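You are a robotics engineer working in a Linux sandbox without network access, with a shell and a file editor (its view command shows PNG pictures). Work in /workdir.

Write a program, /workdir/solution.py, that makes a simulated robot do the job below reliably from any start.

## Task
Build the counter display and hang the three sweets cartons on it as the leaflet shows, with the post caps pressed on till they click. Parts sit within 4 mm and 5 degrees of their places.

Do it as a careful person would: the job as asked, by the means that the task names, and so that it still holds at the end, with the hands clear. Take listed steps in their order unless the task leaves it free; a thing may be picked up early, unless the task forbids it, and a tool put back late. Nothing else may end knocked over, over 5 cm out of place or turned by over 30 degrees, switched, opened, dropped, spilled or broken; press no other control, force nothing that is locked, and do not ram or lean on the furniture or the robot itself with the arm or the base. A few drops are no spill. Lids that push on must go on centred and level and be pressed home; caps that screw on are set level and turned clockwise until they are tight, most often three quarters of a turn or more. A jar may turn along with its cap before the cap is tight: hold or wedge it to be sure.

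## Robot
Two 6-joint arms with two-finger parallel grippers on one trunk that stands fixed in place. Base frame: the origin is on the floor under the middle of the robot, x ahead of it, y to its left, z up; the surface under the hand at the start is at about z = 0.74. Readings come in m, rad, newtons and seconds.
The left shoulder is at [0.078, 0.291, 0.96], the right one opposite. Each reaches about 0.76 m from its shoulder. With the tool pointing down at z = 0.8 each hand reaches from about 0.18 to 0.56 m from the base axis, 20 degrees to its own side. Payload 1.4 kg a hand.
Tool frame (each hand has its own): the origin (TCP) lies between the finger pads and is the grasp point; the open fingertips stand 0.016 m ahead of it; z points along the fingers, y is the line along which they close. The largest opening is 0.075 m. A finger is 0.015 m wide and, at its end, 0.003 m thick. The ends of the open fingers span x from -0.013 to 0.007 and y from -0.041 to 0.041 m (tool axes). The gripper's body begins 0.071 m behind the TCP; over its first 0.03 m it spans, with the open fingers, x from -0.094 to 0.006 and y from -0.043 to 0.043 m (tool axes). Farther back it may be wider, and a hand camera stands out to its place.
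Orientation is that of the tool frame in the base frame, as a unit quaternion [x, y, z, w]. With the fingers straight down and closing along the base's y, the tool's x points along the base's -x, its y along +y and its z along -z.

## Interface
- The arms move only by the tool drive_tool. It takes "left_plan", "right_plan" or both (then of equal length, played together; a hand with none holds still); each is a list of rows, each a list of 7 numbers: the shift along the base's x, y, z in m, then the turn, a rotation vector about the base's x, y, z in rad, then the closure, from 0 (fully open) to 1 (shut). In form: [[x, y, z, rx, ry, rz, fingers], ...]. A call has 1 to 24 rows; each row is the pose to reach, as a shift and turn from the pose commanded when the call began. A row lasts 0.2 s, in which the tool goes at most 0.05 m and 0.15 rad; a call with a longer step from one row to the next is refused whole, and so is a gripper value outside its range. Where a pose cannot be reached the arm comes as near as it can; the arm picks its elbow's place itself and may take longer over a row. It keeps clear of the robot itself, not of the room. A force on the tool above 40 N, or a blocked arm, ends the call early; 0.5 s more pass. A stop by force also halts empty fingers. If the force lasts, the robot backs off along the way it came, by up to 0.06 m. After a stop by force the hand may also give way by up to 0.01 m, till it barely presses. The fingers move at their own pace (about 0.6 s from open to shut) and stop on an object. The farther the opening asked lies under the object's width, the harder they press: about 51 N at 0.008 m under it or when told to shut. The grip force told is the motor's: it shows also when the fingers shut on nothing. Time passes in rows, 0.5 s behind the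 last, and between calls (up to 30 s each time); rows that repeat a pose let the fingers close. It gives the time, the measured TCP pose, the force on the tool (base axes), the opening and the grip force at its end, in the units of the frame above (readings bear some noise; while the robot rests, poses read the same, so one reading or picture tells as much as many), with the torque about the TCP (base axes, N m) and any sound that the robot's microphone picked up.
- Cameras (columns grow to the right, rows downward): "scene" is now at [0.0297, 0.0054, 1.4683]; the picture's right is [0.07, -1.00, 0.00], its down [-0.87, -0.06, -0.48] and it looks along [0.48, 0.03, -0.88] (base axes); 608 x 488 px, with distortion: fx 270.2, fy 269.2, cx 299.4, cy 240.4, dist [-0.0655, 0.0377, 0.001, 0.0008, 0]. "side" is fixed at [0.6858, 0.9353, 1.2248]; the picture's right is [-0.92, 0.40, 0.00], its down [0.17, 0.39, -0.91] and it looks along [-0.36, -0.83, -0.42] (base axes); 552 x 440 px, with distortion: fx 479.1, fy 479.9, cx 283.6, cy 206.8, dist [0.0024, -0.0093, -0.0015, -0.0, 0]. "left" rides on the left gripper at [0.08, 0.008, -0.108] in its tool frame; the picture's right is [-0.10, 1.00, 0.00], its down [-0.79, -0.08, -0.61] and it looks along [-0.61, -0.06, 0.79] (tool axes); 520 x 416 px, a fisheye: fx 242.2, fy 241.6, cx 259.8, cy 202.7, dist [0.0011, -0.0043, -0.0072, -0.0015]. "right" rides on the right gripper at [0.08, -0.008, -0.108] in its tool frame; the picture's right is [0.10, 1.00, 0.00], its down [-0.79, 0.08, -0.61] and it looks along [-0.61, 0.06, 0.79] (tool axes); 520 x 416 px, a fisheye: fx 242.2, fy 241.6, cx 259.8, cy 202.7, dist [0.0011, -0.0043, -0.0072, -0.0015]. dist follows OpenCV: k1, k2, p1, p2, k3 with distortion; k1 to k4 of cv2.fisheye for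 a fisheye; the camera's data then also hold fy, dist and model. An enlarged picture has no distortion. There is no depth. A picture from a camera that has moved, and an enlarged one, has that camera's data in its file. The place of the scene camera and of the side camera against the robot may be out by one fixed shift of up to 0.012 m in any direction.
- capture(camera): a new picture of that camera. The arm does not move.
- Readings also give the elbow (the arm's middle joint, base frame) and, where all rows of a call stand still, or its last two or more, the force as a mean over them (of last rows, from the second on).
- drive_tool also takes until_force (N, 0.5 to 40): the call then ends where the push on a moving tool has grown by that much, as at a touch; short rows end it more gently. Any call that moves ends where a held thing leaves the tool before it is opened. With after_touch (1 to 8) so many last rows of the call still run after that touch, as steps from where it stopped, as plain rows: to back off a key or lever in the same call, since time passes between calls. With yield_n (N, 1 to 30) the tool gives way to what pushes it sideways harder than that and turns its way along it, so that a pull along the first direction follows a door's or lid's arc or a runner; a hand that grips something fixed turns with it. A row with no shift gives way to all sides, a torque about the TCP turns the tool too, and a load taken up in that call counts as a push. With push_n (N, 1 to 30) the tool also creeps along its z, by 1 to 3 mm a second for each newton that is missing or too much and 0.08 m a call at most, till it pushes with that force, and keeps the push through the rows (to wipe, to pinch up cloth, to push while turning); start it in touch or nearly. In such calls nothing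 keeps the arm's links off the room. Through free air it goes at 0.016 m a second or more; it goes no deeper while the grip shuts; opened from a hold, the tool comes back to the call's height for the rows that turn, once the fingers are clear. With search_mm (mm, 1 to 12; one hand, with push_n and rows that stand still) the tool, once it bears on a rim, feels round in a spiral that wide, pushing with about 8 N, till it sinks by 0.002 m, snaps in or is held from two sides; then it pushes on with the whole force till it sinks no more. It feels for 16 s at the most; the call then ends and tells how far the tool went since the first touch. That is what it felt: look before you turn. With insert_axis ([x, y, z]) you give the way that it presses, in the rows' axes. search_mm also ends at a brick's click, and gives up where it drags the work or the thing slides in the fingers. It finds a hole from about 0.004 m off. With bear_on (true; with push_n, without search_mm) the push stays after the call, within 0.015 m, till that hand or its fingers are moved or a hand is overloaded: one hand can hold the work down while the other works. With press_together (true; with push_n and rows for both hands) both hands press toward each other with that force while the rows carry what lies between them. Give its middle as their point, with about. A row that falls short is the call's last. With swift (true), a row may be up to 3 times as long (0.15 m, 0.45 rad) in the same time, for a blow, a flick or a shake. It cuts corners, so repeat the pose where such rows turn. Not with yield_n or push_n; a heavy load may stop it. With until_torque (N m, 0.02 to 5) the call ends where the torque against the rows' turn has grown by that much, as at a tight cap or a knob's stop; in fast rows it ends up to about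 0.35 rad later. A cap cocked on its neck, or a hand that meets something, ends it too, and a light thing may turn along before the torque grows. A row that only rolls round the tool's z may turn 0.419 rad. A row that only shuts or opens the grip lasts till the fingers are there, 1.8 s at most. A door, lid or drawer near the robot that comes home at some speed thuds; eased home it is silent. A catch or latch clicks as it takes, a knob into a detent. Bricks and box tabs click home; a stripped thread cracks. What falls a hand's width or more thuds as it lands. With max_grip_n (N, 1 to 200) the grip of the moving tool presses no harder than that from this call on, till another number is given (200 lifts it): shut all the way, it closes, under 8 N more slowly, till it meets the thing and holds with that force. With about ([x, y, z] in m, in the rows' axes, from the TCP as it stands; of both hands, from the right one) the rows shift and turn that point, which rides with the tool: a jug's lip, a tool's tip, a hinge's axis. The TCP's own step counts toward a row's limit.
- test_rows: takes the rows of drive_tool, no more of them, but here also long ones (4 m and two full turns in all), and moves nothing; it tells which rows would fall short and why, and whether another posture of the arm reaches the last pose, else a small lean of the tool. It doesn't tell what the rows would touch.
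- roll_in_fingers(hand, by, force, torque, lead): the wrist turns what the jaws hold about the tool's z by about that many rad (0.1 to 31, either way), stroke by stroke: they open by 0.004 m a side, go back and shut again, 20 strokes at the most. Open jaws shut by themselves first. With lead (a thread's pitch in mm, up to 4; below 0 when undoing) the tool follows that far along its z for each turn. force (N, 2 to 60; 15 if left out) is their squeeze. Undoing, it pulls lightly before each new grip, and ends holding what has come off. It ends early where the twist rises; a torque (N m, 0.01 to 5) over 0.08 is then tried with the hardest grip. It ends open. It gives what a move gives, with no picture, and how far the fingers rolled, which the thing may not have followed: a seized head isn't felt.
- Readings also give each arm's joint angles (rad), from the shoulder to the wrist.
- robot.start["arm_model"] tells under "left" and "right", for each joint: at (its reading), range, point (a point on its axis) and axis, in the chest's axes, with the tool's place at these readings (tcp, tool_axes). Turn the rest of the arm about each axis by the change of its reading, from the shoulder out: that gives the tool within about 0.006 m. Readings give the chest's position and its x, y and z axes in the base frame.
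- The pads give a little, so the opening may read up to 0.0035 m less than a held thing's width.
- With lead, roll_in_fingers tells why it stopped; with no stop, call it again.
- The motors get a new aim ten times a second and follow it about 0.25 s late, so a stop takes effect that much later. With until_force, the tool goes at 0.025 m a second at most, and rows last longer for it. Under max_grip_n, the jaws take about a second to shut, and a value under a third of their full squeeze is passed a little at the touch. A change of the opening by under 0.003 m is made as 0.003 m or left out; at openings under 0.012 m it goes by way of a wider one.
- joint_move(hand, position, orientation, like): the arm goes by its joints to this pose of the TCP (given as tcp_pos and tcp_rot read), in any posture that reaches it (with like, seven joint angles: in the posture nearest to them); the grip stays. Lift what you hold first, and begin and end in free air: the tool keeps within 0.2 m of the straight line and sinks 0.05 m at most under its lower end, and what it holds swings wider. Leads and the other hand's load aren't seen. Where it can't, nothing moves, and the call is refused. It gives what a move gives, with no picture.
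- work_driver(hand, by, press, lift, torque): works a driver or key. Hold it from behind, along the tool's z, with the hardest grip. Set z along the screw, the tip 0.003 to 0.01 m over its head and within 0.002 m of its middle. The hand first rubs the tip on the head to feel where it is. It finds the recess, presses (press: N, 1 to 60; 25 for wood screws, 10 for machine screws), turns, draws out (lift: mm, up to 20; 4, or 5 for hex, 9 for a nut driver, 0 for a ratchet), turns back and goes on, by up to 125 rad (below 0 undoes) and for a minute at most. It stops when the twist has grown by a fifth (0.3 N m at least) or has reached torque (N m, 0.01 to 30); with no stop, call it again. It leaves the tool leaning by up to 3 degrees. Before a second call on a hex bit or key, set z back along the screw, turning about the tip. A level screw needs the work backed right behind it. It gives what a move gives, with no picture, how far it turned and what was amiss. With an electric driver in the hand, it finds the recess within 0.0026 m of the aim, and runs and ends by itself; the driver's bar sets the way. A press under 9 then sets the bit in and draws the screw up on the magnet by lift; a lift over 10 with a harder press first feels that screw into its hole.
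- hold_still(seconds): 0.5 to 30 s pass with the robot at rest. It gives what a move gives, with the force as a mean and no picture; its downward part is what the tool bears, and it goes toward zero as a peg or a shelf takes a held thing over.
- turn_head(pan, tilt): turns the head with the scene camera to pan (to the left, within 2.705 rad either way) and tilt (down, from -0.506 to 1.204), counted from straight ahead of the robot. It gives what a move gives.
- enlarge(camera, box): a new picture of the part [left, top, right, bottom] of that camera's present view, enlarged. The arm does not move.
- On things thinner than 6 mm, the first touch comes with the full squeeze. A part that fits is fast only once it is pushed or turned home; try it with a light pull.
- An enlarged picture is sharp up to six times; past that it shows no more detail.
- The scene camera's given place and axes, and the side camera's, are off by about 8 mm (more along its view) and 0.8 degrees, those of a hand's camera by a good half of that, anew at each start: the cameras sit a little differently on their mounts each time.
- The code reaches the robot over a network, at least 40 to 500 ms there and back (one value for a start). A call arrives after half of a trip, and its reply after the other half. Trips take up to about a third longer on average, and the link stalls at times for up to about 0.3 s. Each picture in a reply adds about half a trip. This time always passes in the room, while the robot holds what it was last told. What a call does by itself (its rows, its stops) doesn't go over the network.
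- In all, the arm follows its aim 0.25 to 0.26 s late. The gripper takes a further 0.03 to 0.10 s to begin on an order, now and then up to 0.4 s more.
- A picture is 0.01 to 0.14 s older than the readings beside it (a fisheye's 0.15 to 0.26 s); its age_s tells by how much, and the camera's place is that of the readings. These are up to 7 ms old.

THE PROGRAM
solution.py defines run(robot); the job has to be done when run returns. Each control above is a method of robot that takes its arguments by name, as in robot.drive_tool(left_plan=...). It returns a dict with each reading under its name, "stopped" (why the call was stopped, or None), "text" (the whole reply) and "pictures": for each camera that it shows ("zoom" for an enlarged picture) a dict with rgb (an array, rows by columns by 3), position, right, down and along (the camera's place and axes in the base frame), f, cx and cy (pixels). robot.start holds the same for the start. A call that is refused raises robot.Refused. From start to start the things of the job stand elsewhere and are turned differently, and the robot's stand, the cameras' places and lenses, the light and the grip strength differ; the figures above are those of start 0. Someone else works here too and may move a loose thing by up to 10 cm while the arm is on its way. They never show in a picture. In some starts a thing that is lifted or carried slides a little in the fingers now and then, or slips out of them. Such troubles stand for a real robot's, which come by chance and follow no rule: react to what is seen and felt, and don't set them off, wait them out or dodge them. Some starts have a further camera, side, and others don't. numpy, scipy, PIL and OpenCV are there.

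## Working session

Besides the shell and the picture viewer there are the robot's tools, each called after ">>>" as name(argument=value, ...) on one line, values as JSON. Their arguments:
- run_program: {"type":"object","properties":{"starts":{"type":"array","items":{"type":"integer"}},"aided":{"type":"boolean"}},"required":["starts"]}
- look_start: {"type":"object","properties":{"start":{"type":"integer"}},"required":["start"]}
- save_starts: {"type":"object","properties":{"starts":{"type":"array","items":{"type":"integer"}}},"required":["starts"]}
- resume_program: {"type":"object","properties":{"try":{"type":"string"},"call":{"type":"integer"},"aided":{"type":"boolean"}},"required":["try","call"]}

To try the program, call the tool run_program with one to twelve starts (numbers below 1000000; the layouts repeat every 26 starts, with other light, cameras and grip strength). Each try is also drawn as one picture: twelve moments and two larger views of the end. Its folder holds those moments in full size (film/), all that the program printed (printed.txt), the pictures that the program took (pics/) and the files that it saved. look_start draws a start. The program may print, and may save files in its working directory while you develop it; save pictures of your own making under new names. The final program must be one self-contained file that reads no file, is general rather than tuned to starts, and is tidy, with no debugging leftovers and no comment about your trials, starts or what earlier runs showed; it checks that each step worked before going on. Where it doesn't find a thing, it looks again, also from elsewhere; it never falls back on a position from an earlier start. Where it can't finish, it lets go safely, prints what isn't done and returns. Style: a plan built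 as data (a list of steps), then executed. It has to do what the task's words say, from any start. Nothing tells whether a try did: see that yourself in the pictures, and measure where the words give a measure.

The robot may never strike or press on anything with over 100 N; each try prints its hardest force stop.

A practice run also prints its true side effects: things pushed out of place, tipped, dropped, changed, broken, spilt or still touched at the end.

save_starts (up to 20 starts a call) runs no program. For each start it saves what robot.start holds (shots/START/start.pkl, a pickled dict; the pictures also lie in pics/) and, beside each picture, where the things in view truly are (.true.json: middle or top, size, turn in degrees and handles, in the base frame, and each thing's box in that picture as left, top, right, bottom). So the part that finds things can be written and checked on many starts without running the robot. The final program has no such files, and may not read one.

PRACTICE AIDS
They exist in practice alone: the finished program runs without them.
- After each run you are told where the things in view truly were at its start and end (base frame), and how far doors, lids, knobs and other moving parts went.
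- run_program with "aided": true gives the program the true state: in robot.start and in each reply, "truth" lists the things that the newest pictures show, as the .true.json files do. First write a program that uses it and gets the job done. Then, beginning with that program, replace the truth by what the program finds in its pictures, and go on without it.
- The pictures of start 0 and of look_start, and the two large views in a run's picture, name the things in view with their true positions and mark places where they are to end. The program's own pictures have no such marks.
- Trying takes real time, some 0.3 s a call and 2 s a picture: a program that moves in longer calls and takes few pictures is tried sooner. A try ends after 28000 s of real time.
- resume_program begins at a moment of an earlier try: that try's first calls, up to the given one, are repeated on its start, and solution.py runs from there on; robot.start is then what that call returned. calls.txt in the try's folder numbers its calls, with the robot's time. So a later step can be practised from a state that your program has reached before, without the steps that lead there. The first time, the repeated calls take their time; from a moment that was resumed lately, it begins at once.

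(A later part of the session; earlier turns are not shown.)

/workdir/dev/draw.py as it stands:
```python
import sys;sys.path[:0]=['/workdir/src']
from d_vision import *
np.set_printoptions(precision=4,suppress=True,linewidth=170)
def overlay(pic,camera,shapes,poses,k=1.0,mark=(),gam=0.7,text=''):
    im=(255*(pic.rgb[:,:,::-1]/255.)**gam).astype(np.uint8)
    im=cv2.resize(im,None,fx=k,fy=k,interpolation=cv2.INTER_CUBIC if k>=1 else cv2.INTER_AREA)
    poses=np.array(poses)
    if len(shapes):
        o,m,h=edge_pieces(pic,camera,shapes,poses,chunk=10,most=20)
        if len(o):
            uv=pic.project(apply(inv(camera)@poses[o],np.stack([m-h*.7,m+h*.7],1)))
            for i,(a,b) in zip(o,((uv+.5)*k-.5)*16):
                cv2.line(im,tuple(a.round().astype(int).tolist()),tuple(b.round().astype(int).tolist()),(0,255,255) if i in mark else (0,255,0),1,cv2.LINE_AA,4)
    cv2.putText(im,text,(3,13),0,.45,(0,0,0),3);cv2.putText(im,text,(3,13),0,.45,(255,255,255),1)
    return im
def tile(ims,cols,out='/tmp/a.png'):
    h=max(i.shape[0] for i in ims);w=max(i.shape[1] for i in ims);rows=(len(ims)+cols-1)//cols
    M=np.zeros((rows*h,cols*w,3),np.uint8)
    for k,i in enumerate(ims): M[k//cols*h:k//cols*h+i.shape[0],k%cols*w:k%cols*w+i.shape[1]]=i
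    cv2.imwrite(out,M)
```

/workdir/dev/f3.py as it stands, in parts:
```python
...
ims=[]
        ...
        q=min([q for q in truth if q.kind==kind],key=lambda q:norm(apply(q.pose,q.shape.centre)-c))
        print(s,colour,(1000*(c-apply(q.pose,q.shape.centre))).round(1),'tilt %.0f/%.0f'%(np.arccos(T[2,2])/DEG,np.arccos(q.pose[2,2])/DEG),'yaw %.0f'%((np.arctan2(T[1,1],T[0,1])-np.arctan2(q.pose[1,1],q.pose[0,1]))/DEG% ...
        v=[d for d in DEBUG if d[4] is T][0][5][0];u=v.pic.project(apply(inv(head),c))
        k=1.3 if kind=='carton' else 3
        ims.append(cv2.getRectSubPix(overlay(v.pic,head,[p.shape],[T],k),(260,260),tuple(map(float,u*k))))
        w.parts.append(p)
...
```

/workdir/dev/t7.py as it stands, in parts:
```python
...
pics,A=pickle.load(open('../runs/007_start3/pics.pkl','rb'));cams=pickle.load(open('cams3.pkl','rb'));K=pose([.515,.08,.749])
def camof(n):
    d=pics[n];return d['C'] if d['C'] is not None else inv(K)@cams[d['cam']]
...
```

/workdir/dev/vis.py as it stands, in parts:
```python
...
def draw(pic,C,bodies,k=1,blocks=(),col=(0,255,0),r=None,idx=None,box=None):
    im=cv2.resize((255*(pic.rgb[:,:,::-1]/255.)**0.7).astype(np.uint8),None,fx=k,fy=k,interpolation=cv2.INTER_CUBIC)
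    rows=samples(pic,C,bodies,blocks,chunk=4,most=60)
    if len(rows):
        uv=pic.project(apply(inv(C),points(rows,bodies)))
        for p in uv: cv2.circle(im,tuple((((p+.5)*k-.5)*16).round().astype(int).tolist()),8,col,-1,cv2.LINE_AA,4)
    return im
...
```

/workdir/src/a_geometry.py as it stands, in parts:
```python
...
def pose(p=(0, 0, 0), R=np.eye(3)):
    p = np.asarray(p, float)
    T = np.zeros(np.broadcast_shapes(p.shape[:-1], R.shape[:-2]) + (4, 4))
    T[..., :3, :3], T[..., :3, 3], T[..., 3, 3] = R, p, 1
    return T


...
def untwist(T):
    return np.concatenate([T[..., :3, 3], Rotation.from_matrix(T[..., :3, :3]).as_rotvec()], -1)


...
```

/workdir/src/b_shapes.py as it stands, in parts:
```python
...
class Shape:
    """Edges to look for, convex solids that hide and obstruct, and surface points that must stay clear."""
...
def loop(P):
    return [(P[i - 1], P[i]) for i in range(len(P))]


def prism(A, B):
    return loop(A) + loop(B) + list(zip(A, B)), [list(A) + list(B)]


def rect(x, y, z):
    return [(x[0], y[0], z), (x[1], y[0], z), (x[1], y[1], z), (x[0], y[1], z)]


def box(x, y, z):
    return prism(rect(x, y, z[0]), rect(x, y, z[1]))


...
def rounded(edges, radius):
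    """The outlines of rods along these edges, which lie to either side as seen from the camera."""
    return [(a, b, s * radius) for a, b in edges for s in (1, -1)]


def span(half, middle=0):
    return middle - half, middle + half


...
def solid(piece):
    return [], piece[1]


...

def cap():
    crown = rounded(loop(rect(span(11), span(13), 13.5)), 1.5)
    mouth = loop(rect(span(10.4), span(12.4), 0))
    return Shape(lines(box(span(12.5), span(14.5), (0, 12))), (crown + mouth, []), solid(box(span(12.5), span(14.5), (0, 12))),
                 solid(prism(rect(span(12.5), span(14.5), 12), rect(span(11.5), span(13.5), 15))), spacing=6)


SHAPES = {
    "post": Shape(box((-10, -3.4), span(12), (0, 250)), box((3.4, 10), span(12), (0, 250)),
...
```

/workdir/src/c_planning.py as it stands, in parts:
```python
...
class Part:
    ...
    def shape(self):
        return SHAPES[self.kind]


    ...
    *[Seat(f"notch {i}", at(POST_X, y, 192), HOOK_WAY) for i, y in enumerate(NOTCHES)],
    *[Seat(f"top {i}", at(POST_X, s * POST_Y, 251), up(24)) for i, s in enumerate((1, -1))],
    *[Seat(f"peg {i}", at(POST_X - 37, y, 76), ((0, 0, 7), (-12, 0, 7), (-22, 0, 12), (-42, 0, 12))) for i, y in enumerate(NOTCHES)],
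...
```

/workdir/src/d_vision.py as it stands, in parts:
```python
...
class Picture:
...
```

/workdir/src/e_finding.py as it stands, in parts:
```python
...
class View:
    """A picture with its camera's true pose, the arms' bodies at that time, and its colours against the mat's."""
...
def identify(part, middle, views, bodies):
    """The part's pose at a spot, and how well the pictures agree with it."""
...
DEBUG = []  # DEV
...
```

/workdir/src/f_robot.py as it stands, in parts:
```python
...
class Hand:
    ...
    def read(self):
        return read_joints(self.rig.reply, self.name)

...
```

View /tmp/a.png

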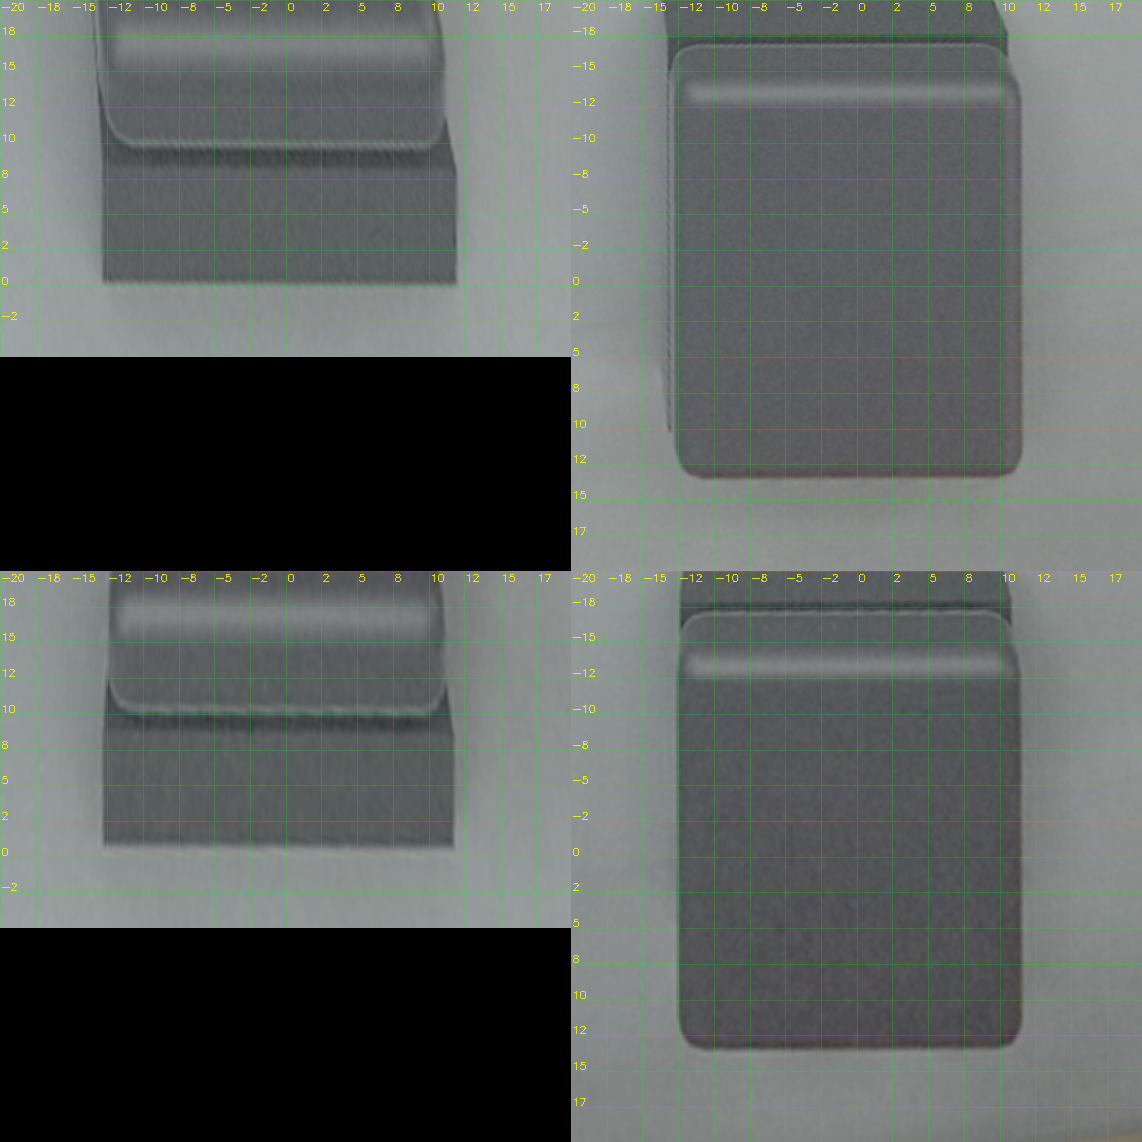

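```bash
cd /workdir; python - <<'E'
p='src/b_shapes.py';s=open(p).read()
a=s.index('def cap():');b=s.index('SHAPES = {')
s=s[:a]+'''def cap():
    crown = rounded(loop(rect(span(10.2), span(12.2), 13)), 2)
    mouth = loop(rect(span(10.3), span(12.3), 0))
    return Shape(box(span(12.35), span(14.35), (0, 8)), (crown + mouth, []), solid(box(span(12.2), span(14.2), (8, 13.6))),
                 solid(prism(rect(span(12.2), span(14.2), 13.6), rect(span(11), span(13), 15))), spacing=6)


'''+s[b:]
open(p,'w').write(s)
E
sed -i 's/at(POST_X, s \* POST_Y, 251)/at(POST_X, s * POST_Y, POST_TOP - 8)/' src/c_planning.py
cd dev; python - <<'E'
s=open('f3.py').read()
s=s.replace("        print(s,colour,(1000","        if kind=='cap': print(s,colour,(1000").replace("for d in DEBUG))\n","for d in sorted(DEBUG,key=lambda d:-d[0]*d[1])[:3]))\n").replace("        ims.append(","        if kind=='cap': ims.append(")
open('f3.py','w').write(s)
E
python f3.py 26 27 28 29 30 31 32 33 34
```

```text
26 black [ 0.3 -0.1  0.1] tilt 6/0 yaw 0 0.9s 0.95*0.67(16/21 t6) 0.95*0.58(13/19 t76) 0.95*0.56(17/27 t176)
26 black [ 0.2 -0.   0.5] tilt 6/0 yaw 2 2.2s 0.49*0.61(16/23 t6) 0.50*0.41(15/33 t176) 0.52*0.35(8/21 t89)
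27 black [0.4 0.  0.1] tilt 4/0 yaw 179 1.1s 0.94*0.74(21/26 t4) 0.94*0.61(22/33 t176) 0.93*0.61(14/20 t67)
27 black [ 0.3  0.6 -0.3] tilt 3/0 yaw 179 1.0s 0.89*0.56(14/21 t3) 0.87*0.48(14/25 t11) 0.90*0.46(15/30 t178)
28 black [-0.3  0.1  1. ] tilt 5/0 yaw 0 0.6s 0.96*0.75(18/21 t5) 0.96*0.62(19/28 t177) 0.96*0.57(12/18 t75)
28 black [-0.3 -0.2  0.6] tilt 7/0 yaw 1 0.8s 0.90*0.67(15/19 t7) 0.92*0.55(11/17 t67) 0.90*0.49(16/30 t174)
29 black [-0.5  0.3  1. ] tilt 5/0 yaw 177 0.6s 0.88*0.54(10/15 t5) 0.89*0.42(7/14 t88) 0.85*0.40(7/14 t6)
29 black [-1.5 -1.7  3.3] tilt 8/0 yaw 177 1.1s 0.85*0.62(15/21 t8) 0.87*0.46(15/30 t177) 0.79*0.45(11/21 t3)
30 black [ 0.1 -0.   0.5] tilt 6/0 yaw 179 1.0s 0.94*0.61(17/24 t6) 0.95*0.57(17/27 t176) 0.95*0.47(14/27 t122)
30 black [ 0.  -0.1  0.5] tilt 3/0 yaw 2 0.9s 0.88*0.53(13/21 t3) 0.86*0.49(12/21 t17) 0.91*0.45(15/30 t178)
31 black [0.1 0.  0.5] tilt 5/0 yaw 1 1.1s 0.92*0.64(17/23 t5) 0.92*0.55(19/31 t177) 0.94*0.50(9/16 t71)
31 black [0.2 0.2 0. ] tilt 1/0 yaw 179 2.0s 0.60*0.50(12/21 t1) 0.59*0.50(18/33 t173) 0.54*0.33(11/29 t121)
32 black [-1.5 -0.3  2.2] tilt 91/90 yaw 176 0.6s 0.75*0.49(13/24 t91) 0.69*0.52(14/24 t6) 0.67*0.46(9/17 t106)
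32 black [ 0.7 -0.3  0.4] tilt 10/0 yaw 180 1.0s 0.73*0.60(18/28 t10) 0.73*0.56(24/39 t167) 0.73*0.38(11/27 t107)
33 black [-0.3 -0.4  1. ] tilt 6/0 yaw 1 0.7s 0.90*0.61(10/13 t6) 0.91*0.46(7/13 t72) 0.92*0.43(9/19 t179)
33 black [-1.7  4.7 -2.1] tilt 10/90 yaw 180 1.0s 0.57*0.33(7/17 t10) 0.49*0.26(5/17 t78) 0.37*0.23(6/25 t110)
34 black [-1.1 -1.4  3.8] tilt 17/27 yaw 178 0.8s 0.87*0.46(10/19 t17) 0.78*0.45(18/37 t175) 0.86*0.40(12/26 t8)
34 black [-1.7  0.1  2.2] tilt 175/0 yaw 0 0.8s 0.83*0.61(22/33 t175) 0.82*0.62(15/21 t7) 0.84*0.60(20/30 t174)
```

```bash
cd /workdir/dev; cat > f4.py <<'E'
import t7
from draw import *
from e_finding import *
import draw
def conv(p):
    q=Picture.__new__(Picture);q.rgb=p.rgb;q.size=np.array(p.rgb.shape[1::-1]);q.focal=np.array(p.f);q.middle=np.array(p.c);q.model=None;q.dist=np.zeros(5)
    q.smooth=cv2.GaussianBlur(np.sqrt(q.rgb.astype(np.float32) + 4), (0, 0), 0.7);return q
print(vars(t7.pics['capA']['p']).keys())
cap=pose([.348-.515,.436-.08,0],rot(Z,np.radians(10-90)));ims=[]
for n in ('capA','capB','capC'):
    pic=conv(t7.pics[n]['p']);C=t7.camof(n);v=View(pic,C,[],np.array([100,105,105]))
    p=Part('cap','cap',None,None,'black');DEBUG.clear()
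    s,T=identify(p,cap[:3,3]+[.003,.002,.007],[v],[])
    print(n,untwist(inv(cap)@T)*[1e3,1e3,1e3,57,57,57],' '.join('%.2f*%.2f(%.0f/%d t%.0f)'%(*d[:4],np.arccos(d[4][2,2])/DEG) for d in sorted(DEBUG,key=lambda d:-d[0]*d[1])[:4]))
    ims.append(overlay(pic,C,[p.shape],[T],1,gam=.45))
draw.tile(ims,3)
E
python f4.py
```

```text
dict_keys(['rgb', 'h', 'w', 'f', 'c', 'model', 'dist', 'read', 'img'])
capA [-0.0747 -1.1825  0.935  -5.9084 -2.8553 -1.4215] 0.82*0.72(64/86 t7) 0.82*0.66(66/97 t10) 0.84*0.51(42/78 t72) 0.75*0.52(45/83 t8)
capB [  -0.2857    4.061    16.8747    5.5937 -112.8032  137.4445] 0.58*0.58(33/54 t79) 0.55*0.51(28/53 t80) 0.57*0.45(25/53 t79) 0.58*0.42(43/100 t114)
capC [ 6.3691  2.8732 19.1389 81.6005  2.8328  0.7994] 0.39*0.59(43/69 t82) 0.43*0.40(49/121 t109) 0.38*0.42(29/67 t96) 0.39*0.41(51/121 t112)
```

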